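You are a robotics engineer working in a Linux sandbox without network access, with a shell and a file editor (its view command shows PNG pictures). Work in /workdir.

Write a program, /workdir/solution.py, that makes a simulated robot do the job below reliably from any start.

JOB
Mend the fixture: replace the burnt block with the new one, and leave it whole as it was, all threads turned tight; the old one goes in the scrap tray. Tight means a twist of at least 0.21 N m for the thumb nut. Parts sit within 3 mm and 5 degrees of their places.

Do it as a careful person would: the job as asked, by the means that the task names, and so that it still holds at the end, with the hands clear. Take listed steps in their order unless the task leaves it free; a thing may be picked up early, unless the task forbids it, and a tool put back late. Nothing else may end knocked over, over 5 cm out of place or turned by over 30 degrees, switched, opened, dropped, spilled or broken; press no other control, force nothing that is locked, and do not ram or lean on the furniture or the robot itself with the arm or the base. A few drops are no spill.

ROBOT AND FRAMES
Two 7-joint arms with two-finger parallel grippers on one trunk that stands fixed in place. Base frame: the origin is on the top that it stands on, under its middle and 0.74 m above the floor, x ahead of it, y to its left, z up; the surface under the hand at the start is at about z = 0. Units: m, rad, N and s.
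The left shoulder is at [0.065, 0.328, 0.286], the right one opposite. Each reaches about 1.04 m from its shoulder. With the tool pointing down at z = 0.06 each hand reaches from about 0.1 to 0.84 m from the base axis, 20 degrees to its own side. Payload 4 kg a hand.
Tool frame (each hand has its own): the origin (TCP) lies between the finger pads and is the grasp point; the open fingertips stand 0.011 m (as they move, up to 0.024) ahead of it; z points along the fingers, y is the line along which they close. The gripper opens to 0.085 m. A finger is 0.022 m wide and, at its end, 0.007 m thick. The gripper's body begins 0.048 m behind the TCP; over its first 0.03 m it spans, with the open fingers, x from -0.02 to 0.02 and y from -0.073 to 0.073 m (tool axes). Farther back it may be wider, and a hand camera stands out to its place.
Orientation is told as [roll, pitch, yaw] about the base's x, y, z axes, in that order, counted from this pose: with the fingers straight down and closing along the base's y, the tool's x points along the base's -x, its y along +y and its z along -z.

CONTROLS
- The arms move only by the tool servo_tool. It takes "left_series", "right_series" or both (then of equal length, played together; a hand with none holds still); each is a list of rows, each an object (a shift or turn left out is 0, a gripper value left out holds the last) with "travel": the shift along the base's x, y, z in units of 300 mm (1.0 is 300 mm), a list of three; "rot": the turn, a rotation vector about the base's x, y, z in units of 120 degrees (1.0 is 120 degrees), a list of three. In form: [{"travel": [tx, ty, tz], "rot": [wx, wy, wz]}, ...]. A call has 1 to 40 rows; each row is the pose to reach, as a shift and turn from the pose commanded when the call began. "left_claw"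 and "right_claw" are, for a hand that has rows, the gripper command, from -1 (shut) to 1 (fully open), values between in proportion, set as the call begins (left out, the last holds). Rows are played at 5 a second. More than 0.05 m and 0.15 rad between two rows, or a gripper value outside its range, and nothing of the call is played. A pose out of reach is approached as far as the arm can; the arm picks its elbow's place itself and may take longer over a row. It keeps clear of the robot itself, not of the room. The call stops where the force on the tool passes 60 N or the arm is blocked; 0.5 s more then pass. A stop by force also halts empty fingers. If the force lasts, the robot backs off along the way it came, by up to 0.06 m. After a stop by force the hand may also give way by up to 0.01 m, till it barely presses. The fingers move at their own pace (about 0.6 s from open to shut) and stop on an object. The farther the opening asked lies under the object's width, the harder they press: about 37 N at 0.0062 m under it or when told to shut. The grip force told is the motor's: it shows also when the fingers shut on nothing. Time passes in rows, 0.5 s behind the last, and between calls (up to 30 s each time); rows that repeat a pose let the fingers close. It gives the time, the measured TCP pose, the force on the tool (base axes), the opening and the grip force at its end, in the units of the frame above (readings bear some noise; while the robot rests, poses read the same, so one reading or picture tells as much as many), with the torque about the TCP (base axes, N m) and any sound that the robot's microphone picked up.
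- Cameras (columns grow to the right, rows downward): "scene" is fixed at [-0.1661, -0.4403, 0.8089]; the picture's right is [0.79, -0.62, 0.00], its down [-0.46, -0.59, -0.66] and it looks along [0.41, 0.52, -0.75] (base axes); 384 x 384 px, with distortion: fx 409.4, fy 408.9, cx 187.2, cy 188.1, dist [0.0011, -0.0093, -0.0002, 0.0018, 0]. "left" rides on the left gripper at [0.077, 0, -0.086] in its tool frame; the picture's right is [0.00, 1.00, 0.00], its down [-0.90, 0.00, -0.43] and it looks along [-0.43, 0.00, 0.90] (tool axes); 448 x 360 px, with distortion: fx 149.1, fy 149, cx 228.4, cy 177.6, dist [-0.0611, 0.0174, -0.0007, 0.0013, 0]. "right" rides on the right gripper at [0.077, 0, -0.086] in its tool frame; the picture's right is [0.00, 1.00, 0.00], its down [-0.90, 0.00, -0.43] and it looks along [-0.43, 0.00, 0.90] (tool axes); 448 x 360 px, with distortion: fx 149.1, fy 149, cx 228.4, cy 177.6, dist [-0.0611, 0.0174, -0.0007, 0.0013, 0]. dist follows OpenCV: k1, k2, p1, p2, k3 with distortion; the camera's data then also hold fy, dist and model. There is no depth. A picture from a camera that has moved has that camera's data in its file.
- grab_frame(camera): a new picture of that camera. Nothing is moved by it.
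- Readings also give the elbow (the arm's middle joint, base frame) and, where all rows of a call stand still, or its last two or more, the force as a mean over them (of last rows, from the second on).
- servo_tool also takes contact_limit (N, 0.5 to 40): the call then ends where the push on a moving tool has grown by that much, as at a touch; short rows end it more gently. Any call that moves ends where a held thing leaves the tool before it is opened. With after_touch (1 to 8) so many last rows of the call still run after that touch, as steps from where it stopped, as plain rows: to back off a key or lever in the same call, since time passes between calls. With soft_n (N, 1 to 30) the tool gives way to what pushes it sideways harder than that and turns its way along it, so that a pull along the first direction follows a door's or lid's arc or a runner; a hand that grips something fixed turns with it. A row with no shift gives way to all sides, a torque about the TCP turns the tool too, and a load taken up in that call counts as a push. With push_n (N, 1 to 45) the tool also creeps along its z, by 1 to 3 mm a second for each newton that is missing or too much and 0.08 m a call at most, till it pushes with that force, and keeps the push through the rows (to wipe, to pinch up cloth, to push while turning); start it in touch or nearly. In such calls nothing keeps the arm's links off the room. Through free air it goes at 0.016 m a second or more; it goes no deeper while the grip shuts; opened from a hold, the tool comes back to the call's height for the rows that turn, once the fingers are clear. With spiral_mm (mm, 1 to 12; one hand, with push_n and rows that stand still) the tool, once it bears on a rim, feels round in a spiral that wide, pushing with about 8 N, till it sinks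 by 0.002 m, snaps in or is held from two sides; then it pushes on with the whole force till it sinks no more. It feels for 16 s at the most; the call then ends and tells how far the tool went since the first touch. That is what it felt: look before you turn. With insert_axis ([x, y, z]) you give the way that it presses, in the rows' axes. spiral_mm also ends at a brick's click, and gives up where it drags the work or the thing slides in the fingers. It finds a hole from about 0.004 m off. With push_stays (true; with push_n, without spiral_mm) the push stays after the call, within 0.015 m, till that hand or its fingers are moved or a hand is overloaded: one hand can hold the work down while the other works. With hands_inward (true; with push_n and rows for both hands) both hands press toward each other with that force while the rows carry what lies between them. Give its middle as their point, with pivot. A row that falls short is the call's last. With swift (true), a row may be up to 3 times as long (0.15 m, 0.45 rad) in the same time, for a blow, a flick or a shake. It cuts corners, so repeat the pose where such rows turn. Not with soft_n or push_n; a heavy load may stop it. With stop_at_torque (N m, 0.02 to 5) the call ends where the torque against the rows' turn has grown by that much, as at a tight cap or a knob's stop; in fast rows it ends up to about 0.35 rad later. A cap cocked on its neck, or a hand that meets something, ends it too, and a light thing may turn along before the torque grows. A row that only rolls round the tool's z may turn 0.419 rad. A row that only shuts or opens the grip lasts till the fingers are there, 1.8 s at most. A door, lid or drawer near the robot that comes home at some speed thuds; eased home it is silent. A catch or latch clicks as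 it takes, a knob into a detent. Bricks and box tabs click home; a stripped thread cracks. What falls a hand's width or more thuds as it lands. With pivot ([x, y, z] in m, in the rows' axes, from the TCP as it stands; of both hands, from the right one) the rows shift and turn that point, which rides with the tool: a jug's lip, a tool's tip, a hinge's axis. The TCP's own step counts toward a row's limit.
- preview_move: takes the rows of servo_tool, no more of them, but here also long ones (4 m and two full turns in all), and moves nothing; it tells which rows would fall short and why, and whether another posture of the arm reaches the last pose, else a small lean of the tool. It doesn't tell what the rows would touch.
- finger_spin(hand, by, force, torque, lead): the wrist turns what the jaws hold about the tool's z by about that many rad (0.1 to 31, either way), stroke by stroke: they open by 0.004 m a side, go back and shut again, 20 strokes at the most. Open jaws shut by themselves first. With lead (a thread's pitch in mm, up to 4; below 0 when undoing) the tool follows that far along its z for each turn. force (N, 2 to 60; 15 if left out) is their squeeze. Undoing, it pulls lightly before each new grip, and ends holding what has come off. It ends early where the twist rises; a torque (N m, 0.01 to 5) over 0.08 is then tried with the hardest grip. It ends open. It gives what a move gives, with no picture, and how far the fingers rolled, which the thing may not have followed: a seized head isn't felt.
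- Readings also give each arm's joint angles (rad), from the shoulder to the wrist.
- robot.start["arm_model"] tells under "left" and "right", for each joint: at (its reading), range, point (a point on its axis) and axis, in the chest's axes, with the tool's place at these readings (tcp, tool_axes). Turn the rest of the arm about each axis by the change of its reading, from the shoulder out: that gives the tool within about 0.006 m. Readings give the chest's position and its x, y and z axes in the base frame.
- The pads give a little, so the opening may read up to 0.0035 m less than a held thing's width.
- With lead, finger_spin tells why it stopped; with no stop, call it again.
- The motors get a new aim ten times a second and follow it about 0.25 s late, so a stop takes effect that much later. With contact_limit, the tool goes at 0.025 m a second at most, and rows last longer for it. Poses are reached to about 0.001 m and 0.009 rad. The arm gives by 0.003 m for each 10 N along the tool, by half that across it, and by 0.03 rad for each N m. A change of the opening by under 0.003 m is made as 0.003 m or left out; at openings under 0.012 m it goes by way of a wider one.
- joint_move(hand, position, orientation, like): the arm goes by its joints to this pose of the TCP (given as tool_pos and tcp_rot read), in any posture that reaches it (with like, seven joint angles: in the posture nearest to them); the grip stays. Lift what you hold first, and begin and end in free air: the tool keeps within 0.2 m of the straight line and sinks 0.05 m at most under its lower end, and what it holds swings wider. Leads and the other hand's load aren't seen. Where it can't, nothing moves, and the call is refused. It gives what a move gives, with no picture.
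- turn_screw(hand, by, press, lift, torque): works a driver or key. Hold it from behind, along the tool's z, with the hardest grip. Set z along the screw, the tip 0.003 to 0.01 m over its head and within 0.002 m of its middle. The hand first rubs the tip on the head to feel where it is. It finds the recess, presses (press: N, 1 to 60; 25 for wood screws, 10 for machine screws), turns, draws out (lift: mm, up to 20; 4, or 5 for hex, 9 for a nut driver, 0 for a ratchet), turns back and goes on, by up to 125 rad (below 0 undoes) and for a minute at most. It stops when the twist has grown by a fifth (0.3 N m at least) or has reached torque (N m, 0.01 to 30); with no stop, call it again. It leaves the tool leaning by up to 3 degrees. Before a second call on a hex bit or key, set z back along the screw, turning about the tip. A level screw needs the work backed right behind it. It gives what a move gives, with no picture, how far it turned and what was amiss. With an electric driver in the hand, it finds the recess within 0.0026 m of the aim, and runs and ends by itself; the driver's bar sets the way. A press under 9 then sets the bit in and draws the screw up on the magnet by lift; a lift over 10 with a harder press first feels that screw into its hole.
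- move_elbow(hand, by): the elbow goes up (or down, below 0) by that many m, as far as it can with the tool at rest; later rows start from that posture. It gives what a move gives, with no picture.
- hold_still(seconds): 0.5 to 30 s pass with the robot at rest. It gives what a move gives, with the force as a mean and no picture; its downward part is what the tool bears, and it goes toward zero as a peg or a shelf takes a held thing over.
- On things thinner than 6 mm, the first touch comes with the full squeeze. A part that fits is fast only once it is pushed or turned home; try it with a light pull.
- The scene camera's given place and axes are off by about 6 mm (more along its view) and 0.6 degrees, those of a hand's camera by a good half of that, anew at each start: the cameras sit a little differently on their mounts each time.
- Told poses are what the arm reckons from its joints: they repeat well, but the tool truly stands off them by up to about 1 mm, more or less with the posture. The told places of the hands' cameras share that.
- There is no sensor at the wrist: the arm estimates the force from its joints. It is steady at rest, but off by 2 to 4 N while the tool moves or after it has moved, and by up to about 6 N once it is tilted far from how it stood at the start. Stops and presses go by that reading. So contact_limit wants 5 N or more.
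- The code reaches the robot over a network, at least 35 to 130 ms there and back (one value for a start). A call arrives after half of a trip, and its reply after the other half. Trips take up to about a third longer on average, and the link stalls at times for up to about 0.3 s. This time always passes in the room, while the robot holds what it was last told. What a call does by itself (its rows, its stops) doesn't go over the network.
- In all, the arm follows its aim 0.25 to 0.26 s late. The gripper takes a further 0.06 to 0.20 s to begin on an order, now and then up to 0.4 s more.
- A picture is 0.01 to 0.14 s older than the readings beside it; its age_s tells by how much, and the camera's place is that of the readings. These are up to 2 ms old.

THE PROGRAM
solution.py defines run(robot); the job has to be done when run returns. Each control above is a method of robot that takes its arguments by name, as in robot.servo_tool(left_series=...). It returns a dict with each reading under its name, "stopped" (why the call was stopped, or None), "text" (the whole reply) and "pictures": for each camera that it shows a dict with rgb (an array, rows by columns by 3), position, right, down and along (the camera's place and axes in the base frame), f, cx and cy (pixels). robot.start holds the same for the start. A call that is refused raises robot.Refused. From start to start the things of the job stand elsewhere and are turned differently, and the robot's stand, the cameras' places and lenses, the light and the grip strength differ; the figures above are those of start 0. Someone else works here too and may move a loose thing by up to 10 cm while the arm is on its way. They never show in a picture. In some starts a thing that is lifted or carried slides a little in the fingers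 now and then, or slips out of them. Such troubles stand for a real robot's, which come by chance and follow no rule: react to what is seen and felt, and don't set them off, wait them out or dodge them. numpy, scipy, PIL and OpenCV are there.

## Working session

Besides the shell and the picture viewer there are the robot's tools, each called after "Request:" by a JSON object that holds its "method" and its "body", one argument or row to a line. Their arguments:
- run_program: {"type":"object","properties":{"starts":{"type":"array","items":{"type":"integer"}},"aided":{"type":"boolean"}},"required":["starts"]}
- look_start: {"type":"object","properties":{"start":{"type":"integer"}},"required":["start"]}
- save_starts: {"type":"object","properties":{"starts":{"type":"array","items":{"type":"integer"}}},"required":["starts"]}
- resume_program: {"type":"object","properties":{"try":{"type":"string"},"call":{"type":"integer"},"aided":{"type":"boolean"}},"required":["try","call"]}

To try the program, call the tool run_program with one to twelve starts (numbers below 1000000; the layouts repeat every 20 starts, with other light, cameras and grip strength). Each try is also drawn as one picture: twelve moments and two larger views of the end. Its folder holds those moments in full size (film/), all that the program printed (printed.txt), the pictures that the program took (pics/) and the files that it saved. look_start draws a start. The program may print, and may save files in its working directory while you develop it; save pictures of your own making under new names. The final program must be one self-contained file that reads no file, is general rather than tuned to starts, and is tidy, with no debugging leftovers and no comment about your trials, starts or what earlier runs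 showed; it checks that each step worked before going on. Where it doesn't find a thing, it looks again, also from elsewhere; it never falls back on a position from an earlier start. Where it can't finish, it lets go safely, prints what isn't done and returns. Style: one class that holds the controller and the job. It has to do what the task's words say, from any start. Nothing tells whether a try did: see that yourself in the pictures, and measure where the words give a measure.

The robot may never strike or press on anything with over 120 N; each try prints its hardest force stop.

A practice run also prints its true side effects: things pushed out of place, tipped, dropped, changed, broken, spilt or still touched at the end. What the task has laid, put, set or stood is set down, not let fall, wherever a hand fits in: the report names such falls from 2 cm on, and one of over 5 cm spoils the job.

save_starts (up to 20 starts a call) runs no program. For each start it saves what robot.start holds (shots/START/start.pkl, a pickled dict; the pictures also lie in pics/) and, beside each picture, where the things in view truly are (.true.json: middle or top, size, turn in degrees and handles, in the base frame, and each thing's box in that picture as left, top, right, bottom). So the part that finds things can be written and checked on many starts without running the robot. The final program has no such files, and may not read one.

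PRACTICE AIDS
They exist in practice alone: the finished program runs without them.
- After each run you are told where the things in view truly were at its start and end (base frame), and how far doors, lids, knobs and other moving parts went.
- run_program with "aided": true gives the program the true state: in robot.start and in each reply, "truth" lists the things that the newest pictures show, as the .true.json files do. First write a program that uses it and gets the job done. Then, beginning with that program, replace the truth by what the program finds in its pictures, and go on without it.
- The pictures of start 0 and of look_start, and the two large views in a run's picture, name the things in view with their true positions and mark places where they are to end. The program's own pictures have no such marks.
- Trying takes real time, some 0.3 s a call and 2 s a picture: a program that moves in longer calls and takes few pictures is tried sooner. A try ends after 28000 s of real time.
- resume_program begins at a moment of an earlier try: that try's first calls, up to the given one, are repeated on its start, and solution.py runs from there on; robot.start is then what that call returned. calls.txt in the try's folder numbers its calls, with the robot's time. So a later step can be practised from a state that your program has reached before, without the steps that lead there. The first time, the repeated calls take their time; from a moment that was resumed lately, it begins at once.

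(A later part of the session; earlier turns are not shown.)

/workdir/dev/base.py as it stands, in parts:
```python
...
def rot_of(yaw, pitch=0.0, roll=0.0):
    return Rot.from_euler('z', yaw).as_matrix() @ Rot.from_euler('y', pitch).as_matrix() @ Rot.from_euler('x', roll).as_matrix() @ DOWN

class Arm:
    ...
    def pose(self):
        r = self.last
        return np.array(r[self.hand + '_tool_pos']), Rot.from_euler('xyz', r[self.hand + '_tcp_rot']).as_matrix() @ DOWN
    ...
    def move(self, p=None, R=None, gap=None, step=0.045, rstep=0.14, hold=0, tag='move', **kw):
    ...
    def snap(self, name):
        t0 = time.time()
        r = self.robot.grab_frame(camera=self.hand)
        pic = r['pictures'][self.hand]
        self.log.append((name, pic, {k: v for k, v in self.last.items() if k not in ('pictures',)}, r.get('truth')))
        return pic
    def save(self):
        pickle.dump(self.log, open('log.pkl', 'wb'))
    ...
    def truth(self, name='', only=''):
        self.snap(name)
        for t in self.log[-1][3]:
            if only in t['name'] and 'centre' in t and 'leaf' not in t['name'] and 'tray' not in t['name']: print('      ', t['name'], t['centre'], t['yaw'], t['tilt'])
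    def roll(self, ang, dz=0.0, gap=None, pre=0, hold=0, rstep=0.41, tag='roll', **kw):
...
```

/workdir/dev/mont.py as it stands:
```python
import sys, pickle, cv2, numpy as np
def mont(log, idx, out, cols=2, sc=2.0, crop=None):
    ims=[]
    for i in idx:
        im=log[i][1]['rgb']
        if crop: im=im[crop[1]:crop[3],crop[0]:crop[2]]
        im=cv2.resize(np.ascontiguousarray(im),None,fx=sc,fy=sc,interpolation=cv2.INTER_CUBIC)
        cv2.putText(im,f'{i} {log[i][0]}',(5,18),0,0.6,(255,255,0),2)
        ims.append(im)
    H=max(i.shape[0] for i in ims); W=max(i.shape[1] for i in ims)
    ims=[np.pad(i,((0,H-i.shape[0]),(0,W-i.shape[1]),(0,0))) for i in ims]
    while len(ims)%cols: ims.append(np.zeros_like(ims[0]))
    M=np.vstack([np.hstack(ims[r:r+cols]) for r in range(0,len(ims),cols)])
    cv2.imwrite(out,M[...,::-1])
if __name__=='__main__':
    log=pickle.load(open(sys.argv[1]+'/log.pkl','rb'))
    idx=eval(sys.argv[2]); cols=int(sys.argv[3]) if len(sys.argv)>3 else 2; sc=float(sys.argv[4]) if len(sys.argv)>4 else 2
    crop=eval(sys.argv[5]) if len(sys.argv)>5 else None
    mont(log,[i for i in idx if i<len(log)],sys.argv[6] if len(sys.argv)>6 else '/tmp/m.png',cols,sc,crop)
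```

Request:
{"method": "resume_program", "body": {
  "try": "004_start0",
  "call": 18,
  "aided": true
}}

```text
start 0: the program ran to its end; ended at 203 s after 32 calls; force stops 0; side effects: thumb nut is still touched; picture: runs/005_start0/film.png
truly, at the start (base frame, m): new block middle [0.192, -0.017, 0.013], turned 38.0 degrees; nest plate middle [0.205, 0.13, 0.033], turned -90.0 degrees; bridge bar middle [0.205, 0.13, 0.065], turned -90.0 degrees; white sleeve middle [0.205, 0.19, 0.051], turned -90.0 degrees; white sleeve middle [0.205, 0.07, 0.051], turned -90.0 degrees; thumb nut middle [0.205, 0.19, 0.083], turned -90.0 degrees; thumb nut middle [0.205, 0.07, 0.083], turned -90.0 degrees; burnt block middle [0.205, 0.13, 0.025], turned -90.0 degrees; scrap tray top [0.145, -0.2, 0.004], turned -93.0 degrees; fixture leaflet middle [0.5, 0.174, 0.133], turned -84.0 degrees; scrap tray middle [0.145, -0.2, 0.014], turned -93.0 degrees
truly, at the end (base frame, m): new block middle [0.192, -0.017, 0.013], turned 38.0 degrees; nest plate middle [0.205, 0.13, 0.033], turned -90.0 degrees; bridge bar middle [0.205, 0.13, 0.065], turned -90.0 degrees; white sleeve middle [0.205, 0.19, 0.051], turned -90.0 degrees; white sleeve middle [0.205, 0.07, 0.051], turned -90.0 degrees; thumb nut middle [0.204, 0.191, 0.097], turned 175.0 degrees; thumb nut middle [0.205, 0.07, 0.083], turned -90.0 degrees; scrap tray top [0.145, -0.2, 0.004], turned -93.0 degrees; fixture leaflet middle [0.5, 0.174, 0.133], turned -84.0 degrees; scrap tray middle [0.145, -0.2, 0.014], turned -93.0 degrees
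=[0.2048, 0.1902, 0.1077] cmd=[0.205, 0.19, 0.1081] r=[-0.002, 0.003, 3.141] F=[0.2, -1.8, 0.1] T=[0.31, -0.04, 0.01] gap=0.0421 f=0.1 q=[1.817, 0.913, 0.99, 1.475, -0.792, 1.183, -0.705] stop=None pics=[]
grip 1.7s          t=183.7 p=[0.2047, 0.1896, 0.1085] cmd=[0.205, 0.19, 0.1081] r=[-0.002, 0.004, -3.142] F=[-0.5, -2.1, 0.5] T=[0.28, -0.16, -0.06] gap=0.0299 f=16.8 q=[1.817, 0.911, 0.988, 1.475, -0.791, 1.185, -0.705] stop=None pics=[]
undo 7.1s          t=188.0 p=[0.2051, 0.1892, 0.1086] cmd=[0.205, 0.19, 0.109] r=[-0.005, 0.002, 1.571] F=[0.0, -4.8, 0.0] T=[0.39, 0.07, -0.03] gap=0.0297 f=16.9 q=[0.714, 1.23, -1.449, 1.421, 1.22, 1.511, 2.611] stop=None pics=[]
pull 1.6s          t=189.2 p=[0.2051, 0.1892, 0.1086] cmd=[0.205, 0.19, 0.111] r=[-0.005, 0.002, 1.569] F=[1.5, -4.6, -2.6] T=[0.39, 0.06, 0.02] gap=0.0297 f=16.6 q=[0.716, 1.229, -1.447, 1.421, 1.216, 1.51, 2.609] stop=None pics=[]
       thumb nut [0.205, 0.19, 0.091] -95.0 0
       thumb nut [0.205, 0.07, 0.083] -90.0 0
relax 1.2s         t=190.1 p=[0.2051, 0.1892, 0.1086] cmd=[0.205, 0.19, 0.109] r=[-0.005, 0.002, 1.569] F=[1.4, -5.3, -0.1] T=[0.38, 0.08, 0.01] gap=0.0297 f=16.3 q=[0.716, 1.229, -1.447, 1.419, 1.216, 1.51, 2.609] stop=None pics=[]
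back 5.2s          t=194.7 p=[0.205, 0.1907, 0.1096] cmd=[0.205, 0.19, 0.109] r=[-0.003, 0.0, -3.142] F=[0.3, -1.1, 0.2] T=[0.2, -0.06, -0.03] gap=0.0421 f=0.0 q=[1.805, 0.901, 0.967, 1.47, -0.775, 1.178, -0.717] stop=None pics=[]
grip 2.2s          t=195.9 p=[0.2054, 0.1896, 0.1092] cmd=[0.205, 0.19, 0.109] r=[-0.002, 0.0, -3.14] F=[2.0, -2.5, 0.3] T=[0.2, -0.11, -0.08] gap=0.0297 f=17.7 q=[1.805, 0.901, 0.963, 1.471, -0.771, 1.176, -0.716] stop=None pics=[]
undo 7.9s          t=200.2 p=[0.2054, 0.1895, 0.1103] cmd=[0.205, 0.19, 0.1099] r=[-0.004, 0.002, 1.578] F=[0.2, -3.7, 0.3] T=[0.13, 0.0, 0.0] gap=0.0297 f=17.3 q=[0.721, 1.182, -1.375, 1.417, 1.154, 1.454, 2.648] stop=None pics=[]
pull 1.8s          t=201.3 p=[0.205, 0.1898, 0.1118] cmd=[0.205, 0.19, 0.1119] r=[-0.005, 0.002, 1.573] F=[0.2, -2.7, -0.1] T=[0.12, -0.18, 0.13] gap=0.0297 f=17.6 q=[0.724, 1.175, -1.37, 1.414, 1.148, 1.454, 2.642] stop=None pics=[]
       thumb nut [0.205, 0.191, 0.094] 175.0 0
       thumb nut [0.205, 0.07, 0.083] -90.0 0
off?
pull 1.8s          t=202.6 p=[0.2045, 0.1901, 0.1148] cmd=[0.205, 0.19, 0.1149] r=[-0.005, 0.002, 1.573] F=[-0.5, -1.8, -1.6] T=[0.39, -0.06, 0.06] gap=0.0297 f=17.5 q=[0.724, 1.169, -1.372, 1.412, 1.145, 1.456, 2.644] stop=None pics=[]
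```

```bash
cd /workdir; cat runs/005_start0/printed.txt | grep -v "0.07, 0.083" | cut -c1-260 | head -32;  grep -v "^       " runs/004_start0/printed.txt | cut -c1-260 | head -8
```

```text
move 0.8s          t=141.1 p=[0.2053, 0.1898, 0.1051] cmd=[0.205, 0.19, 0.1052] r=[0.0, -0.002, 1.569] F=[0.7, -2.2, -0.4] T=[0.37, 0.06, -0.08] gap=0.0449 f=0.0 q=[0.803, 0.979, -0.998, 1.426, 0.848, 1.197, 2.803] stop=None pics=[]
back 4.6s          t=145.7 p=[0.205, 0.1904, 0.1058] cmd=[0.205, 0.19, 0.1052] r=[-0.001, 0.001, 3.138] F=[0.8, -0.6, 0.0] T=[0.14, 0.05, -0.12] gap=0.0416 f=0.1 q=[1.815, 0.916, 0.988, 1.473, -0.796, 1.183, -0.705] stop=None pics=[]
grip 1.1s          t=146.7 p=[0.2052, 0.1899, 0.1055] cmd=[0.205, 0.19, 0.1052] r=[0.002, 0.002, 3.142] F=[0.5, -2.2, -0.3] T=[0.28, 0.08, -0.09] gap=0.0299 f=17.8 q=[1.813, 0.916, 0.984, 1.473, -0.792, 1.183, -0.705] stop=None pics=[]
undo 7.9s          t=151.0 p=[0.2054, 0.1892, 0.106] cmd=[0.205, 0.19, 0.1062] r=[0.002, 0.003, 1.581] F=[-2.0, -6.6, 0.3] T=[0.32, -0.07, -0.06] gap=0.0299 f=17.4 q=[0.712, 1.253, -1.473, 1.419, 1.239, 1.527, 2.616] stop=None pics=[]
pull 1.7s          t=152.2 p=[0.2054, 0.1892, 0.106] cmd=[0.205, 0.19, 0.1082] r=[0.002, 0.002, 1.575] F=[1.9, -3.9, -4.4] T=[0.33, -0.05, -0.02] gap=0.0299 f=17.0 q=[0.712, 1.25, -1.468, 1.421, 1.234, 1.524, 2.611] stop=None pics=[]
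       thumb nut [0.205, 0.19, 0.088] 179.0 0
relax 1.2s         t=153.1 p=[0.2054, 0.1892, 0.106] cmd=[0.205, 0.19, 0.1062] r=[0.002, 0.002, 1.575] F=[1.7, -4.4, 0.3] T=[0.33, -0.06, -0.03] gap=0.0299 f=17.1 q=[0.712, 1.248, -1.468, 1.421, 1.234, 1.522, 2.611] stop=None pics=[]
back 4.7s          t=157.8 p=[0.2048, 0.1905, 0.1061] cmd=[0.205, 0.19, 0.1062] r=[-0.004, 0.004, -3.142] F=[0.8, -2.0, 0.7] T=[0.41, 0.07, -0.06] gap=0.0421 f=0.1 q=[1.815, 0.915, 0.986, 1.477, -0.794, 1.178, -0.703] stop=None pics=[]
grip 2.0s          t=159.2 p=[0.2051, 0.1896, 0.1065] cmd=[0.205, 0.19, 0.1062] r=[-0.004, 0.004, -3.14] F=[1.0, -1.6, 0.7] T=[0.27, 0.09, -0.05] gap=0.0299 f=18.4 q=[1.815, 0.911, 0.983, 1.478, -0.792, 1.176, -0.702] stop=None pics=[]
undo 7.1s          t=163.5 p=[0.2054, 0.1892, 0.1068] cmd=[0.205, 0.19, 0.1071] r=[-0.002, 0.002, 1.574] F=[-1.6, -3.9, 0.4] T=[0.21, -0.09, -0.04] gap=0.0299 f=16.8 q=[0.712, 1.251, -1.473, 1.421, 1.241, 1.529, 2.606] stop=None pics=[]
pull 1.7s          t=164.7 p=[0.2053, 0.1892, 0.1068] cmd=[0.205, 0.19, 0.1091] r=[-0.002, 0.002, 1.571] F=[0.9, -3.0, -4.2] T=[0.2, -0.1, 0.02] gap=0.0299 f=17.6 q=[0.714, 1.248, -1.47, 1.421, 1.237, 1.527, 2.604] stop=None pics=[]
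       thumb nut [0.205, 0.19, 0.089] 88.0 0
relax 1.1s         t=165.6 p=[0.2053, 0.1892, 0.1068] cmd=[0.205, 0.19, 0.1071] r=[-0.002, 0.002, 1.571] F=[1.3, -4.4, 0.3] T=[0.17, -0.06, 0.01] gap=0.0299 f=17.4 q=[0.714, 1.248, -1.47, 1.421, 1.237, 1.525, 2.604] stop=None pics=[]
back 4.8s          t=170.3 p=[0.2047, 0.1898, 0.1078] cmd=[0.205, 0.19, 0.1071] r=[-0.005, 0.002, 3.138] F=[0.1, -1.7, -0.1] T=[0.35, -0.09, 0.03] gap=0.0421 f=0.1 q=[1.819, 0.911, 0.991, 1.478, -0.798, 1.183, -0.703] stop=None pics=[]
grip 1.6s          t=171.3 p=[0.2046, 0.1897, 0.1077] cmd=[0.205, 0.19, 0.1071] r=[-0.003, 0.0, 3.138] F=[0.4, -1.9, -0.1] T=[0.27, 0.02, 0.03] gap=0.0299 f=18.3 q=[1.817, 0.911, 0.99, 1.478, -0.796, 1.183, -0.703] stop=None pics=[]
undo 6.9s          t=175.6 p=[0.2052, 0.1897, 0.1077] cmd=[0.205, 0.19, 0.1081] r=[0.0, 0.002, 1.578] F=[-0.9, -4.0, -0.2] T=[0.22, -0.14, 0.04] gap=0.0299 f=17.5 q=[0.712, 1.251, -1.477, 1.417, 1.239, 1.531, 2.613] stop=None pics=[]
pull 1.6s          t=176.8 p=[0.2052, 0.1897, 0.1077] cmd=[0.205, 0.19, 0.1101] r=[0.0, 0.001, 1.571] F=[1.0, -4.1, -2.8] T=[0.33, -0.07, 0.09] gap=0.0299 f=17.1 q=[0.712, 1.248, -1.471, 1.417, 1.236, 1.529, 2.606] stop=None pics=[]
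       thumb nut [0.205, 0.19, 0.09] -3.0 0
relax 1.1s         t=177.6 p=[0.2052, 0.1898, 0.1077] cmd=[0.205, 0.19, 0.1081] r=[0.0, 0.001, 1.571] F=[1.0, -4.3, -0.2] T=[0.28, -0.03, 0.06] gap=0.0299 f=17.4 q=[0.712, 1.248, -1.471, 1.417, 1.236, 1.527, 2.606] stop=None pics=[]
back 4.9s          t=182.6 p=[0.2048, 0.1902, 0.1077] cmd=[0.205, 0.19, 0.1081] r=[-0.002, 0.003, 3.141] F=[0.2, -1.8, 0.1] T=[0.31, -0.04, 0.01] gap=0.0421 f=0.1 q=[1.817, 0.913, 0.99, 1.475, -0.792, 1.183, -0.705] stop=None pics=[]
grip 1.7s          t=183.7 p=[0.2047, 0.1896, 0.1085] cmd=[0.205, 0.19, 0.1081] r=[-0.002, 0.004, -3.142] F=[-0.5, -2.1, 0.5] T=[0.28, -0.16, -0.06] gap=0.0299 f=16.8 q=[1.817, 0.911, 0.988, 1.475, -0.791, 1.185, -0.705] stop=None pics=[]
undo 7.1s          t=188.0 p=[0.2051, 0.1892, 0.1086] cmd=[0.205, 0.19, 0.109] r=[-0.005, 0.002, 1.571] F=[0.0, -4.8, 0.0] T=[0.39, 0.07, -0.03] gap=0.0297 f=16.9 q=[0.714, 1.23, -1.449, 1.421, 1.22, 1.511, 2.611] stop=None pics=[]
pull 1.6s          t=189.2 p=[0.2051, 0.1892, 0.1086] cmd=[0.205, 0.19, 0.111] r=[-0.005, 0.002, 1.569] F=[1.5, -4.6, -2.6] T=[0.39, 0.06, 0.02] gap=0.0297 f=16.6 q=[0.716, 1.229, -1.447, 1.421, 1.216, 1.51, 2.609] stop=None pics=[]
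       thumb nut [0.205, 0.19, 0.091] -95.0 0
relax 1.2s         t=190.1 p=[0.2051, 0.1892, 0.1086] cmd=[0.205, 0.19, 0.109] r=[-0.005, 0.002, 1.569] F=[1.4, -5.3, -0.1] T=[0.38, 0.08, 0.01] gap=0.0297 f=16.3 q=[0.716, 1.229, -1.447, 1.419, 1.216, 1.51, 2.609] stop=None pics=[]
back 5.2s          t=194.7 p=[0.205, 0.1907, 0.1096] cmd=[0.205, 0.19, 0.109] r=[-0.003, 0.0, -3.142] F=[0.3, -1.1, 0.2] T=[0.2, -0.06, -0.03] gap=0.0421 f=0.0 q=[1.805, 0.901, 0.967, 1.47, -0.775, 1.178, -0.717] stop=None pics=[]
grip 2.2s          t=195.9 p=[0.2054, 0.1896, 0.1092] cmd=[0.205, 0.19, 0.109] r=[-0.002, 0.0, -3.14] F=[2.0, -2.5, 0.3] T=[0.2, -0.11, -0.08] gap=0.0297 f=17.7 q=[1.805, 0.901, 0.963, 1.471, -0.771, 1.176, -0.716] stop=None pics=[]
undo 7.9s          t=200.2 p=[0.2054, 0.1895, 0.1103] cmd=[0.205, 0.19, 0.1099] r=[-0.004, 0.002, 1.578] F=[0.2, -3.7, 0.3] T=[0.13, 0.0, 0.0] gap=0.0297 f=17.3 q=[0.721, 1.182, -1.375, 1.417, 1.154, 1.454, 2.648] stop=None pics=[]
pull 1.8s          t=201.3 p=[0.205, 0.1898, 0.1118] cmd=[0.205, 0.19, 0.1119] r=[-0.005, 0.002, 1.573] F=[0.2, -2.7, -0.1] T=[0.12, -0.18, 0.13] gap=0.0297 f=17.6 q=[0.724, 1.175, -1.37, 1.414, 1.148, 1.454, 2.642] stop=None pics=[]
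       thumb nut [0.205, 0.191, 0.094] 175.0 0
off?
pull 1.8s          t=202.6 p=[0.2045, 0.1901, 0.1148] cmd=[0.205, 0.19, 0.1149] r=[-0.005, 0.002, 1.573] F=[-0.5, -1.8, -1.6] T=[0.39, -0.06, 0.06] gap=0.0297 f=17.5 q=[0.724, 1.169, -1.372, 1.412, 1.145, 1.456, 2.644] stop=None pics=[]
move 2.2s          t=2.3 p=[0.2997, 0.6001, 0.3992] cmd=[0.3, 0.6, 0.4] r=[-0.004, 0.0, 0.0] F=[-1.2, -0.4, 0.3] T=[0.0, -0.01, -0.15] gap=0.0851 f=0.0 q=[1.442, -0.874, 1.03, 1.464, 0.833, 2.051, 2.986] stop=None pics=[]
move 1.8s          t=4.4 p=[0.3005, -0.0503, 0.3299] cmd=[0.3, -0.05, 0.33] r=[-0.002, 0.0, 0.0] F=[0.4, -2.5, 0.7] T=[0.39, -0.05, -0.02] gap=0.0851 f=0.0 q=[0.255, 0.211, -0.742, 1.606, 0.145, 1.382, 2.128] stop=None pics=[]
move 3.6s          t=8.2 p=[0.2057, 0.1902, 0.301] cmd=[0.205, 0.19, 0.3] r=[0.002, -0.002, 1.571] F=[1.3, -1.4, 0.6] T=[0.48, 0.1, -0.1] gap=0.0851 f=0.1 q=[0.862, 0.747, -0.998, 1.073, 0.606, 1.595, 3.019] stop=None pics=[]
move 1.9s          t=9.6 p=[0.2058, 0.1897, 0.1303] cmd=[0.205, 0.19, 0.13] r=[0.0, 0.0, 1.571] F=[-0.1, -1.3, 0.5] T=[0.35, -0.03, 0.0] gap=0.0453 f=0.0 q=[0.833, 0.901, -0.913, 1.4, 0.73, 1.194, 2.885] stop=None pics=[]
move 0.8s          t=10.3 p=[0.2055, 0.1892, 0.101] cmd=[0.205, 0.19, 0.1015] r=[0.002, 0.0, 1.571] F=[0.4, -2.8, 0.1] T=[0.51, -0.04, 0.1] gap=0.0453 f=0.0 q=[0.84, 0.935, -0.888, 1.435, 0.759, 1.134, 2.861] stop=None pics=[]
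spin 34.8s         t=32.8 p=[0.2053, 0.1898, 0.1022] cmd=[0.205, 0.19, 0.1015] r=[0.003, -0.002, 1.572] F=[-1.0, -1.3, 0.5] T=[0.35, -0.1, 0.05] gap=0.0449 f=0.1 q=[0.824, 0.953, -0.93, 1.429, 0.791, 1.155, 2.843] stop=None pics=[]
    {'by': -3.14, 'lead': -2.0, 'torque': 0.6, 'force': 30} ['fingers rolled: -3.142', 'strokes: 2'] ['stopped', 'text', 'fingers rolled', 'strokes', 'truth', 'pictures']
spin 31.0s         t=54.0 p=[0.2051, 0.1897, 0.103] cmd=[0.2053, 0.1898, 0.1022] r=[0.003, 0.0, 1.572] F=[0.4, -1.8, -0.3] T=[0.27, -0.03, -0.03] gap=0.0449 f=0.1 q=[0.817, 0.963, -0.955, 1.428, 0.812, 1.173, 2.829] stop=None pics=[]
```

```bash
cd /workdir && cat >> dev/base.py <<'EOF'

def tip(g):
    L = 0.0572
    return 0.024 - (L - np.sqrt(L * L - (g / 2 - 0.005) ** 2))
EOF
cat dev/base.py > solution.py; cat >> solution.py <<'EOF'

def carry(A, xy, dz, up, gap, R=None, name=''):
    p = A.p.copy()
    A.move([p[0], p[1], up], step=0.02, tag='lift')
    A.truth('held ' + name, name)
    A.move([xy[0], xy[1], up], R)
    A.move([xy[0], xy[1], p[2] + dz + 0.006])
    A.move([xy[0], xy[1], p[2] + dz - 0.001], step=0.003, hold=2, tag='down')
    A.truth('down ' + name, name)
    A.move(gap=gap, hold=1, tag='open')
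    A.move([xy[0], xy[1], p[2] + dz + 0.04], tag='up')
    A.truth('left ' + name, name)
    A.move([xy[0], xy[1], 0.14], tag='up')

def run(robot):
    robot.start = robot.hold_still(seconds=0.5)
    A = Arm(robot, 'right')
    Y = rot_of(-np.pi / 2)
    A.move([0.205, 0.19, 0.12])
    A.move([0.205, 0.19, 0.12], rot_of(0))
    A.move([0.205, 0.19, 0.12], Y)
    A.snap('nut over stud')
    carry(A, (0.19, 0.28), 0.1015 - 0.076 - 0.12, 0.14, 0.045, name='nut')
    A.move([0.205, 0.07, 0.14], gap=0.042)
    A.move([0.205, 0.07, 0.1015])
    A.snap('at nut')
    S = 1.5 * np.pi
    A.roll(-np.pi / 2, tag='back')
    for i in range(12):
        A.roll(0, gap=0.02 if i == 0 else 0.026, tag='grip')
        A.roll(S, dz=0.00125 * 0.75, tag='undo')
        p = A.p.copy()
        if i >= 8:
            A.move(p + [0, 0, 0.003], hold=1, tag='pull')
            A.truth('spun', 'nut')
            if A.pose()[0][2] - p[2] > 0.002:
                break
            A.move(p, tag='relax')
        A.roll(-S, gap=0.042, pre=1, tag='back')
    A.move([0.205, 0.07, 0.12])
    A.roll(-np.pi)
    A.snap('nut over stud')
    carry(A, (0.25, 0.28), 0.1015 - 0.076 - 0.12, 0.14, 0.045, name='nut')
    A.move([0.205, 0.13, 0.14], Y, gap=0.042)
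    A.truth('bar on')
    A.move([0.205, 0.13, 0.0865])
    A.move(gap=0.02, hold=1, tag='grip')
    A.snap('bar gripped')
    carry(A, (0.10, 0.15), -0.054, 0.135, 0.045, name='bar')
    for y, xy in ((0.19, (0.30, 0.0)), (0.07, (0.27, -0.06))):
        A.move([0.205, y, 0.14], gap=0.035)
        A.snap('sleeve on')
        A.move([0.205, y, 0.075])
        A.move(gap=0.016, hold=1, tag='grip')
        A.snap('sleeve gripped')
        carry(A, xy, -0.036, 0.135, 0.035, name='sleeve')
    A.move([0.205, 0.13, 0.14], gap=0.072)
    A.truth('plate on')
    A.move([0.205, 0.13, 0.029 + tip(0.056)])
    A.move(gap=0.05, hold=1, tag='grip')
    A.snap('plate gripped')
    carry(A, (0.32, 0.22), -0.028, 0.12, 0.07, name='plate')
    A.move([0.205, 0.13, 0.14], gap=0.05)
    A.truth('block on')
    A.move([0.205, 0.09, 0.11])
    A.snap('block on')
    A.move([0.205, 0.13, 0.12], rot_of(0))
    A.snap('block on')
    A.move([0.205, 0.13, 0.12], Y)
    A.move([0.205, 0.13, 0.045])
    A.move(gap=0.024, hold=1, tag='grip')
    A.snap('block gripped')
    A.move([0.205, 0.13, 0.06], step=0.01)
    A.snap('block lifted')
    A.move([0.205, 0.13, 0.14], step=0.02)
    A.truth('block lifted')
    A.move([0.205, 0.07, 0.14])
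    A.snap('seat')
    A.move([0.245, 0.13, 0.125], rot_of(0))
    A.snap('seat')
    A.move([0.205, 0.13, 0.125], rot_of(0, -0.4))
    A.snap('seat')
    A.move([0.205, 0.13, 0.125], Y)
    A.save()
EOF
```

```text
(no output)
```

Request:
{"method": "resume_program", "body": {
  "try": "005_start0",
  "call": 50,
  "aided": true
}}

```text
start 0: the program ran to its end; ended at 406 s after 141 calls; force stops 0; side effects: burnt block is still touched; picture: runs/006_start0/film.png
truly, at the start (base frame, m): new block middle [0.192, -0.017, 0.013], turned 38.0 degrees; nest plate middle [0.205, 0.13, 0.033], turned -90.0 degrees; bridge bar middle [0.205, 0.13, 0.065], turned -90.0 degrees; white sleeve middle [0.205, 0.19, 0.051], turned -90.0 degrees; white sleeve middle [0.205, 0.07, 0.051], turned -90.0 degrees; thumb nut middle [0.205, 0.19, 0.083], turned -90.0 degrees; thumb nut middle [0.205, 0.07, 0.083], turned -90.0 degrees; burnt block middle [0.205, 0.13, 0.025], turned -90.0 degrees; scrap tray top [0.145, -0.2, 0.004], turned -93.0 degrees; fixture leaflet middle [0.5, 0.174, 0.133], turned -84.0 degrees; scrap tray middle [0.145, -0.2, 0.014], turned -93.0 degrees
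truly, at the end (base frame, m): new block middle [0.192, -0.017, 0.013], turned 38.0 degrees; nest plate middle [0.321, 0.22, 0.005], turned -90.0 degrees; bridge bar middle [0.1, 0.15, 0.011], turned -90.0 degrees; white sleeve middle [0.301, 0.007, 0.015], turned -94.0 degrees; thumb nut middle [0.19, 0.28, 0.008], turned -5.0 degrees; thumb nut middle [0.251, 0.28, 0.008], turned 6.0 degrees; burnt block middle [0.206, 0.129, 0.105], turned -90.0 degrees; scrap tray top [0.145, -0.2, 0.004], turned -93.0 degrees; fixture leaflet middle [0.5, 0.174, 0.133], turned -84.0 degrees; scrap tray middle [0.145, -0.2, 0.014], turned -93.0 degrees
.047] stop=None pics=[]
move 2.4s          t=392.0 p=[0.2059, 0.1298, 0.1197] cmd=[0.205, 0.13, 0.12] r=[-0.004, 0.0, -1.572] F=[-0.2, -1.1, -0.1] T=[0.32, -0.13, -0.06] gap=0.0504 f=0.0 q=[1.686, 0.682, 0.681, 1.674, -0.506, 0.969, 0.749] stop=None pics=[]
move 0.7s          t=393.0 p=[0.2055, 0.13, 0.0453] cmd=[0.205, 0.13, 0.045] r=[-0.004, -0.002, -1.572] F=[0.1, -0.3, -0.7] T=[0.13, -0.01, -0.02] gap=0.0504 f=0.0 q=[1.639, 0.803, 0.604, 1.731, -0.606, 0.806, 0.827] stop=None pics=[]
grip 1.1s          t=394.4 p=[0.2052, 0.1295, 0.0456] cmd=[0.205, 0.13, 0.045] r=[-0.004, 0.0, -1.571] F=[-2.1, 0.0, 0.0] T=[0.27, -0.02, -0.01] gap=0.0299 f=28.3 q=[1.637, 0.799, 0.602, 1.733, -0.606, 0.805, 0.829] stop=None pics=[]
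move 0.9s          t=395.4 p=[0.2054, 0.1296, 0.0605] cmd=[0.205, 0.13, 0.06] r=[-0.002, 0.0, -1.572] F=[0.4, -3.0, -0.6] T=[0.6, -0.08, -0.03] gap=0.0299 f=28.1 q=[1.649, 0.775, 0.618, 1.724, -0.581, 0.834, 0.808] stop=None pics=[]
move 1.3s          t=397.1 p=[0.2052, 0.1292, 0.1405] cmd=[0.205, 0.13, 0.14] r=[-0.002, 0.0, -1.571] F=[0.9, -1.6, -1.1] T=[0.32, 0.02, -0.11] gap=0.0299 f=28.0 q=[1.698, 0.651, 0.698, 1.651, -0.478, 1.018, 0.726] stop=None pics=[]
       new block [0.192, -0.017, 0.013] 38.0 0
       nest plate [0.321, 0.22, 0.005] -90.0 0
       bridge bar [0.1, 0.15, 0.011] -90.0 0
       white sleeve [0.301, 0.007, 0.015] -94.0 0
       white sleeve [0.271, -0.06, 0.015] -90.0 0
       thumb nut [0.19, 0.28, 0.008] -5.0 0
       thumb nut [0.251, 0.28, 0.008] 6.0 0
       burnt block [0.205, 0.13, 0.12] -90.0 0
move 0.9s          t=398.1 p=[0.2058, 0.0694, 0.1401] cmd=[0.205, 0.07, 0.14] r=[-0.002, 0.001, -1.571] F=[0.4, -1.7, 0.1] T=[0.29, -0.06, 0.01] gap=0.0299 f=28.0 q=[1.717, 0.546, 0.73, 1.852, -0.454, 0.916, 0.794] stop=None pics=[]
move 2.7s          t=401.2 p=[0.2454, 0.1293, 0.125] cmd=[0.245, 0.13, 0.125] r=[-0.003, 0.004, -0.007] F=[0.4, -2.6, -0.5] T=[0.51, -0.06, -0.04] gap=0.0299 f=27.6 q=[1.353, 0.634, 0.269, 1.606, -0.199, 0.932, 2.121] stop=None pics=[]
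move 1.4s          t=402.6 p=[0.2059, 0.1294, 0.125] cmd=[0.205, 0.13, 0.125] r=[0.0, -0.394, -0.003] F=[1.3, -1.4, -0.8] T=[0.21, 0.04, 0.07] gap=0.0299 f=27.8 q=[1.876, 0.646, 0.557, 1.768, 0.098, 0.747, 1.644] stop=None pics=[]
move 2.7s          t=405.7 p=[0.2057, 0.1291, 0.1254] cmd=[0.205, 0.13, 0.125] r=[-0.002, 0.0, -1.571] F=[0.4, -1.1, -0.7] T=[0.23, 0.06, -0.03] gap=0.0299 f=27.6 q=[1.71, 0.681, 0.723, 1.672, -0.524, 0.991, 0.766] stop=None pics=[]
```

```bash
cd /workdir; cat > dev/short.py <<'EOF'
import sys,re
for l in open(sys.argv[1]+'/printed.txt'):
    l=re.sub(r' q=\[.*?\]| T=\[.*?\]| pics=.*| stop=None| r=\[.*?\]','',l.rstrip()); l=re.sub(r' +',' ',l)
    print(l)
EOF
python3 dev/short.py runs/006_start0 | grep -E "^(down|open|pull|lift|grip| [a-z\[])" | grep -v "0.07, 0.083" | head -90; python3 dev/mont.py runs/006_start0 "range(0,40)" 6 0.7 None /tmp/m.png
```

```text
lift 1.2s t=211.5 p=[0.2052, 0.1897, 0.1404] cmd=[0.205, 0.19, 0.14] F=[0.0, -0.4, -1.0] gap=0.0297 f=17.4
 thumb nut [0.205, 0.189, 0.122] -5.0 0
down 2.3s t=215.6 p=[0.1901, 0.2802, 0.0256] cmd=[0.19, 0.28, 0.0245] F=[0.1, -3.0, 1.7] gap=0.0297 f=16.9
 thumb nut [0.19, 0.28, 0.008] -5.0 0
open 1.5s t=217.1 p=[0.1902, 0.2803, 0.0246] cmd=[0.19, 0.28, 0.0245] F=[0.0, -1.9, 0.6] gap=0.0449 f=0.1
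 thumb nut [0.19, 0.28, 0.008] -5.0 0
grip 1.6s t=225.8 p=[0.205, 0.0699, 0.1019] cmd=[0.205, 0.07, 0.1015] F=[0.4, -2.5, -0.3] gap=0.0299 f=32.4
grip 2.0s t=235.7 p=[0.2051, 0.0702, 0.1026] cmd=[0.205, 0.07, 0.1024] F=[-1.1, -1.5, -0.3] gap=0.0299 f=17.9
grip 1.8s t=246.2 p=[0.2053, 0.07, 0.1037] cmd=[0.205, 0.07, 0.1034] F=[0.3, -2.3, -0.3] gap=0.0299 f=17.9
grip 1.4s t=257.0 p=[0.2059, 0.0699, 0.1042] cmd=[0.205, 0.07, 0.1043] F=[0.4, 0.1, 0.3] gap=0.0299 f=17.1
grip 1.7s t=267.5 p=[0.2057, 0.0699, 0.1051] cmd=[0.205, 0.07, 0.1052] F=[-0.2, -0.5, 0.6] gap=0.0299 f=17.4
grip 1.2s t=277.4 p=[0.2054, 0.0702, 0.1065] cmd=[0.205, 0.07, 0.1062] F=[1.0, -1.7, -0.3] gap=0.0299 f=17.4
grip 1.3s t=287.6 p=[0.2053, 0.0701, 0.1073] cmd=[0.205, 0.07, 0.1071] F=[0.3, -1.0, 0.9] gap=0.0297 f=17.2
grip 1.7s t=298.2 p=[0.2054, 0.07, 0.1086] cmd=[0.205, 0.07, 0.1081] F=[-0.6, -2.2, 0.3] gap=0.0297 f=17.5
grip 1.3s t=308.4 p=[0.2058, 0.0699, 0.109] cmd=[0.205, 0.07, 0.109] F=[-0.3, -0.9, 0.4] gap=0.0297 f=17.3
pull 1.5s t=313.6 p=[0.2061, 0.0703, 0.113] cmd=[0.205, 0.07, 0.1129] F=[0.6, -1.4, -1.1] gap=0.0297 f=17.2
 thumb nut [0.19, 0.28, 0.008] -5.0 0
 thumb nut [0.206, 0.071, 0.095] -174.0 1
lift 1.5s t=318.3 p=[0.205, 0.07, 0.1399] cmd=[0.205, 0.07, 0.14] F=[-1.5, 0.0, -1.2] gap=0.0297 f=17.5
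 thumb nut [0.19, 0.28, 0.008] -5.0 0
 thumb nut [0.206, 0.069, 0.122] 6.0 1
down 2.1s t=323.1 p=[0.2506, 0.2795, 0.0251] cmd=[0.25, 0.28, 0.0245] F=[0.9, -1.7, 1.5] gap=0.0297 f=17.3
 thumb nut [0.19, 0.28, 0.008] -5.0 0
 thumb nut [0.251, 0.279, 0.008] 6.0 1
open 1.4s t=324.6 p=[0.2503, 0.28, 0.0249] cmd=[0.25, 0.28, 0.0245] F=[1.0, -2.0, -0.5] gap=0.0449 f=0.0
 thumb nut [0.19, 0.28, 0.008] -5.0 0
 thumb nut [0.251, 0.28, 0.008] 6.0 0
 new block [0.192, -0.017, 0.013] 38.0 0
 nest plate [0.205, 0.13, 0.033] -90.0 0
 bridge bar [0.205, 0.13, 0.065] -90.0 0
 white sleeve [0.205, 0.19, 0.051] -90.0 0
 white sleeve [0.205, 0.07, 0.051] -90.0 0
 thumb nut [0.19, 0.28, 0.008] -5.0 0
 thumb nut [0.251, 0.28, 0.008] 6.0 0
grip 2.7s t=332.2 p=[0.205, 0.13, 0.0864] cmd=[0.205, 0.13, 0.0865] F=[0.0, -1.4, -0.2] gap=0.026 f=29.0
lift 1.5s t=333.5 p=[0.2053, 0.1302, 0.1351] cmd=[0.205, 0.13, 0.135] F=[-0.2, -1.9, -2.4] gap=0.026 f=29.3
 bridge bar [0.206, 0.13, 0.114] -90.0 1
down 1.4s t=337.5 p=[0.0995, 0.15, 0.0323] cmd=[0.1, 0.15, 0.0315] F=[0.7, -0.5, 2.4] gap=0.026 f=28.9
 bridge bar [0.1, 0.15, 0.011] -90.0 1
open 1.1s t=338.8 p=[0.0995, 0.1503, 0.0312] cmd=[0.1, 0.15, 0.0315] F=[0.5, -0.2, 1.0] gap=0.0453 f=0.1
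 bridge bar [0.1, 0.15, 0.011] -90.0 0
grip 1.4s t=344.1 p=[0.2043, 0.1898, 0.0749] cmd=[0.205, 0.19, 0.075] F=[-0.3, -1.5, 0.8] gap=0.02 f=17.2
lift 1.9s t=346.1 p=[0.2047, 0.1899, 0.1348] cmd=[0.205, 0.19, 0.135] F=[0.2, -1.2, 0.1] gap=0.02 f=17.5
 white sleeve [0.205, 0.19, 0.102] -92.0 2
 white sleeve [0.206, 0.07, 0.051] -90.0 0
down 2.1s t=350.4 p=[0.3003, 0.0038, 0.0431] cmd=[0.3, 0.0, 0.038] F=[-1.9, 3.1, 10.7] gap=0.02 f=17.7
 white sleeve [0.301, 0.006, 0.016] -94.0 5
 white sleeve [0.206, 0.07, 0.051] -90.0 0
open 1.6s t=352.1 p=[0.3003, 0.0034, 0.043] cmd=[0.3003, 0.0038, 0.0431] F=[-0.1, -0.6, -0.2] gap=0.0352 f=0.1
 white sleeve [0.301, 0.007, 0.015] -94.0 0
 white sleeve [0.206, 0.07, 0.051] -90.0 0
grip 1.1s t=359.2 p=[0.2051, 0.0696, 0.0755] cmd=[0.205, 0.07, 0.075] F=[-0.9, -0.5, -0.2] gap=0.02 f=18.4
lift 2.0s t=360.9 p=[0.2058, 0.0703, 0.1358] cmd=[0.205, 0.07, 0.135] F=[0.8, -1.0, -0.3] gap=0.02 f=18.4
 white sleeve [0.301, 0.007, 0.015] -94.0 0
 white sleeve [0.206, 0.071, 0.112] -90.0 1
down 1.4s t=365.2 p=[0.2703, -0.06, 0.0389] cmd=[0.27, -0.06, 0.038] F=[0.7, -1.5, 0.5] gap=0.02 f=17.9
 white sleeve [0.301, 0.007, 0.015] -94.0 0
 white sleeve [0.271, -0.06, 0.015] -90.0 1
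open 1.2s t=366.7 p=[0.2703, -0.06, 0.0389] cmd=[0.27, -0.06, 0.038] F=[0.4, -1.8, -0.1] gap=0.0352 f=0.0
 white sleeve [0.301, 0.007, 0.015] -94.0 0
 white sleeve [0.271, -0.06, 0.015] -90.0 0
 new block [0.192, -0.017, 0.013] 38.0 0
 nest plate [0.205, 0.13, 0.033] -90.0 0
 bridge bar [0.1, 0.15, 0.011] -90.0 0
 white sleeve [0.301, 0.007, 0.015] -94.0 0
 white sleeve [0.271, -0.06, 0.015] -90.0 0
 thumb nut [0.19, 0.28, 0.008] -5.0 0
 thumb nut [0.251, 0.28, 0.008] 6.0 0
 burnt block [0.205, 0.13, 0.025] -90.0 0
grip 1.0s t=372.9 p=[0.2054, 0.1298, 0.0485] cmd=[0.205, 0.13, 0.0482] F=[0.3, -1.0, 0.8] gap=0.0559 f=28.8
lift 1.5s t=374.5 p=[0.2056, 0.1298, 0.1207] cmd=[0.205, 0.13, 0.12] F=[-0.8, -2.2, -1.8] gap=0.0559 f=29.5
 nest plate [0.206, 0.13, 0.105] -90.0 1
down 1.3s t=378.8 p=[0.321, 0.2202, 0.0205] cmd=[0.32, 0.22, 0.0192] F=[-0.3, -2.6, 3.7] gap=0.0559 f=28.7
 nest plate [0.321, 0.22, 0.005] -90.0 1
open 0.8s t=380.1 p=[0.321, 0.2199, 0.0195] cmd=[0.32, 0.22, 0.0192] F=[-0.4, -1.9, -0.2] gap=0.0704 f=0.0
 nest plate [0.321, 0.22, 0.005] -90.0 0
 new block [0.192, -0.017, 0.013] 38.0 0
 nest plate [0.321, 0.22, 0.005] -90.0 0
 bridge bar [0.1, 0.15, 0.011] -90.0 0
 white sleeve [0.301, 0.007, 0.015] -94.0 0
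 white sleeve [0.271, -0.06, 0.015] -90.0 0
 thumb nut [0.19, 0.28, 0.008] -5.0 0
 thumb nut [0.251, 0.28, 0.008] 6.0 0
 burnt block [0.205, 0.13, 0.025] -90.0 0
grip 1.1s t=394.4 p=[0.2052, 0.1295, 0.0456] cmd=[0.205, 0.13, 0.045] F=[-2.1, 0.0, 0.0] gap=0.0299 f=28.3
 new block [0.192, -0.017, 0.013] 38.0 0
 nest plate [0.321, 0.22, 0.005] -90.0 0
 bridge bar [0.1, 0.15, 0.011] -90.0 0
 white sleeve [0.301, 0.007, 0.015] -94.0 0
 white sleeve [0.271, -0.06, 0.015] -90.0 0
```

View /tmp/m.png

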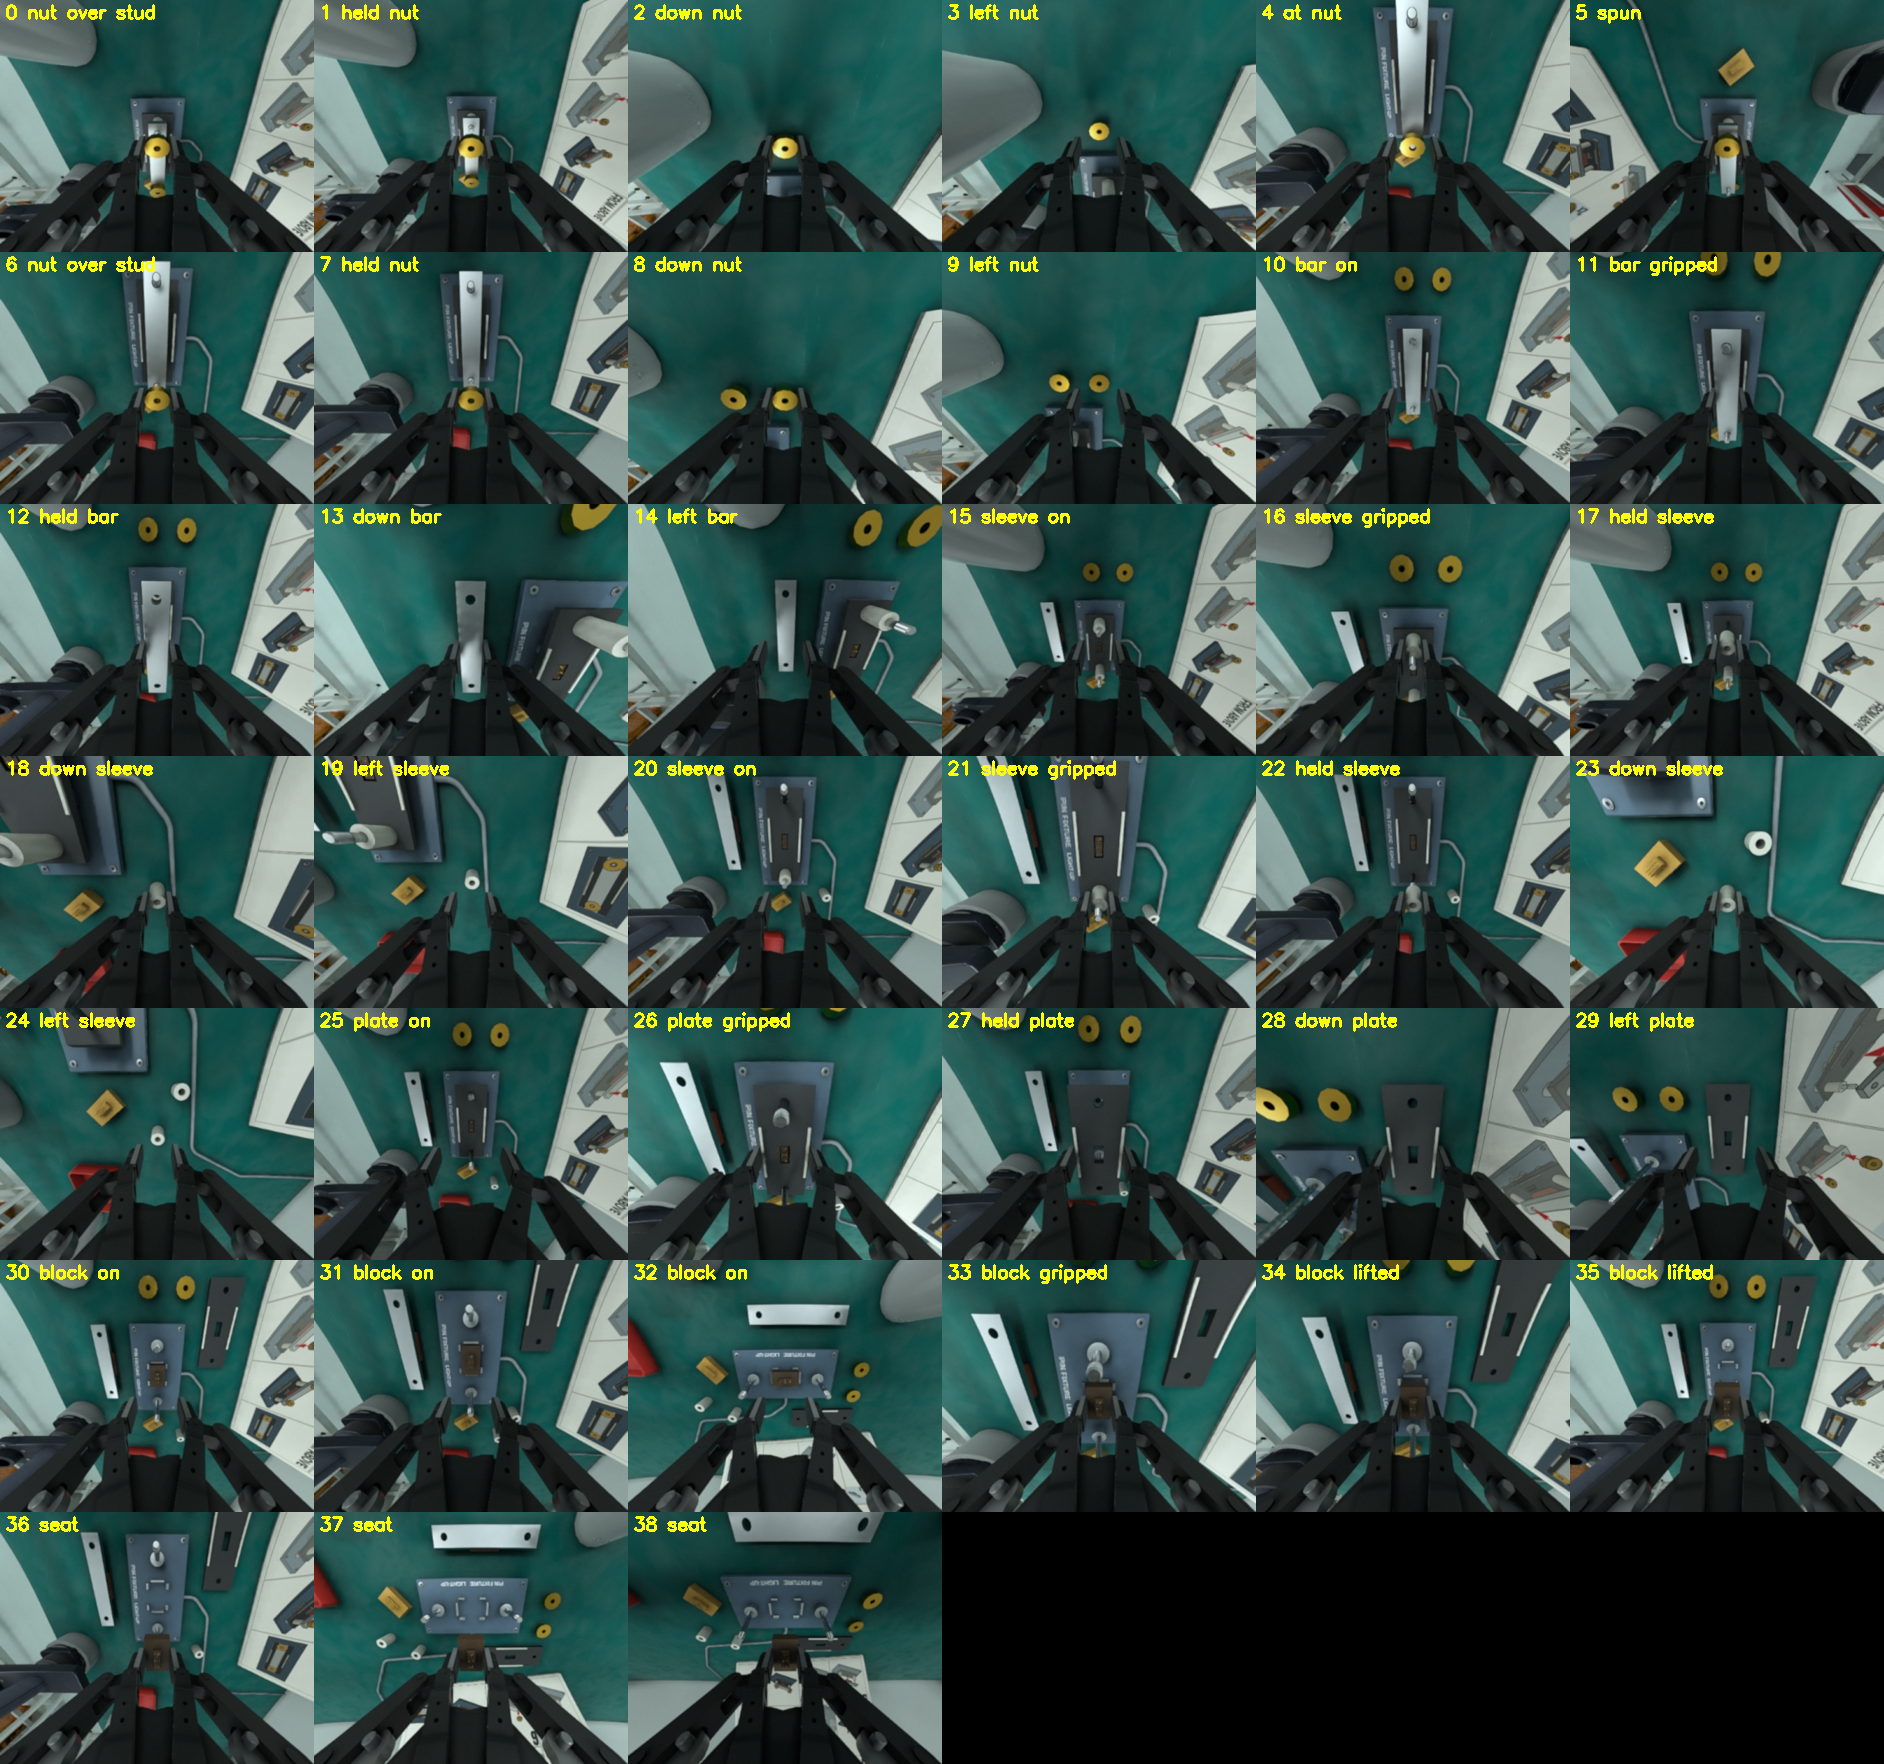

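```bash
cd /workdir; python3 - <<'EOF'
import pickle, cv2, numpy as np
log=pickle.load(open('runs/006_start0/log.pkl','rb'))
def cr(i,x0,y0,w,h,sc):
    im=log[i][1]['rgb'][y0:y0+h,x0:x0+w]
    im=(255*(im/255.)**0.7).astype(np.uint8)
    im=cv2.resize(im,None,fx=sc,fy=sc,interpolation=cv2.INTER_CUBIC); cv2.putText(im,f'{i} {log[i][0]}',(5,18),0,0.6,(255,255,0),2); return im
r1=np.hstack([cr(37,135,80,180,110,5),cr(32,135,105,180,110,5)])
r2=np.hstack([cr(36,180,20,90,190,4),cr(31,180,30,90,190,4),cr(33,180,70,90,190,4),cr(28,180,90,90,190,4),cr(13,180,90,90,190,4)])
r3=np.hstack([cr(0,190,170,72,72,5),cr(4,190,170,72,72,5),cr(17,190,160,72,72,5),cr(22,190,160,72,72,5),cr(23,95,115,72,72,5)])
cv2.imwrite('/tmp/m.png',np.vstack([r1,r2,r3])[...,::-1])
EOF
```

```text
(no output)
```

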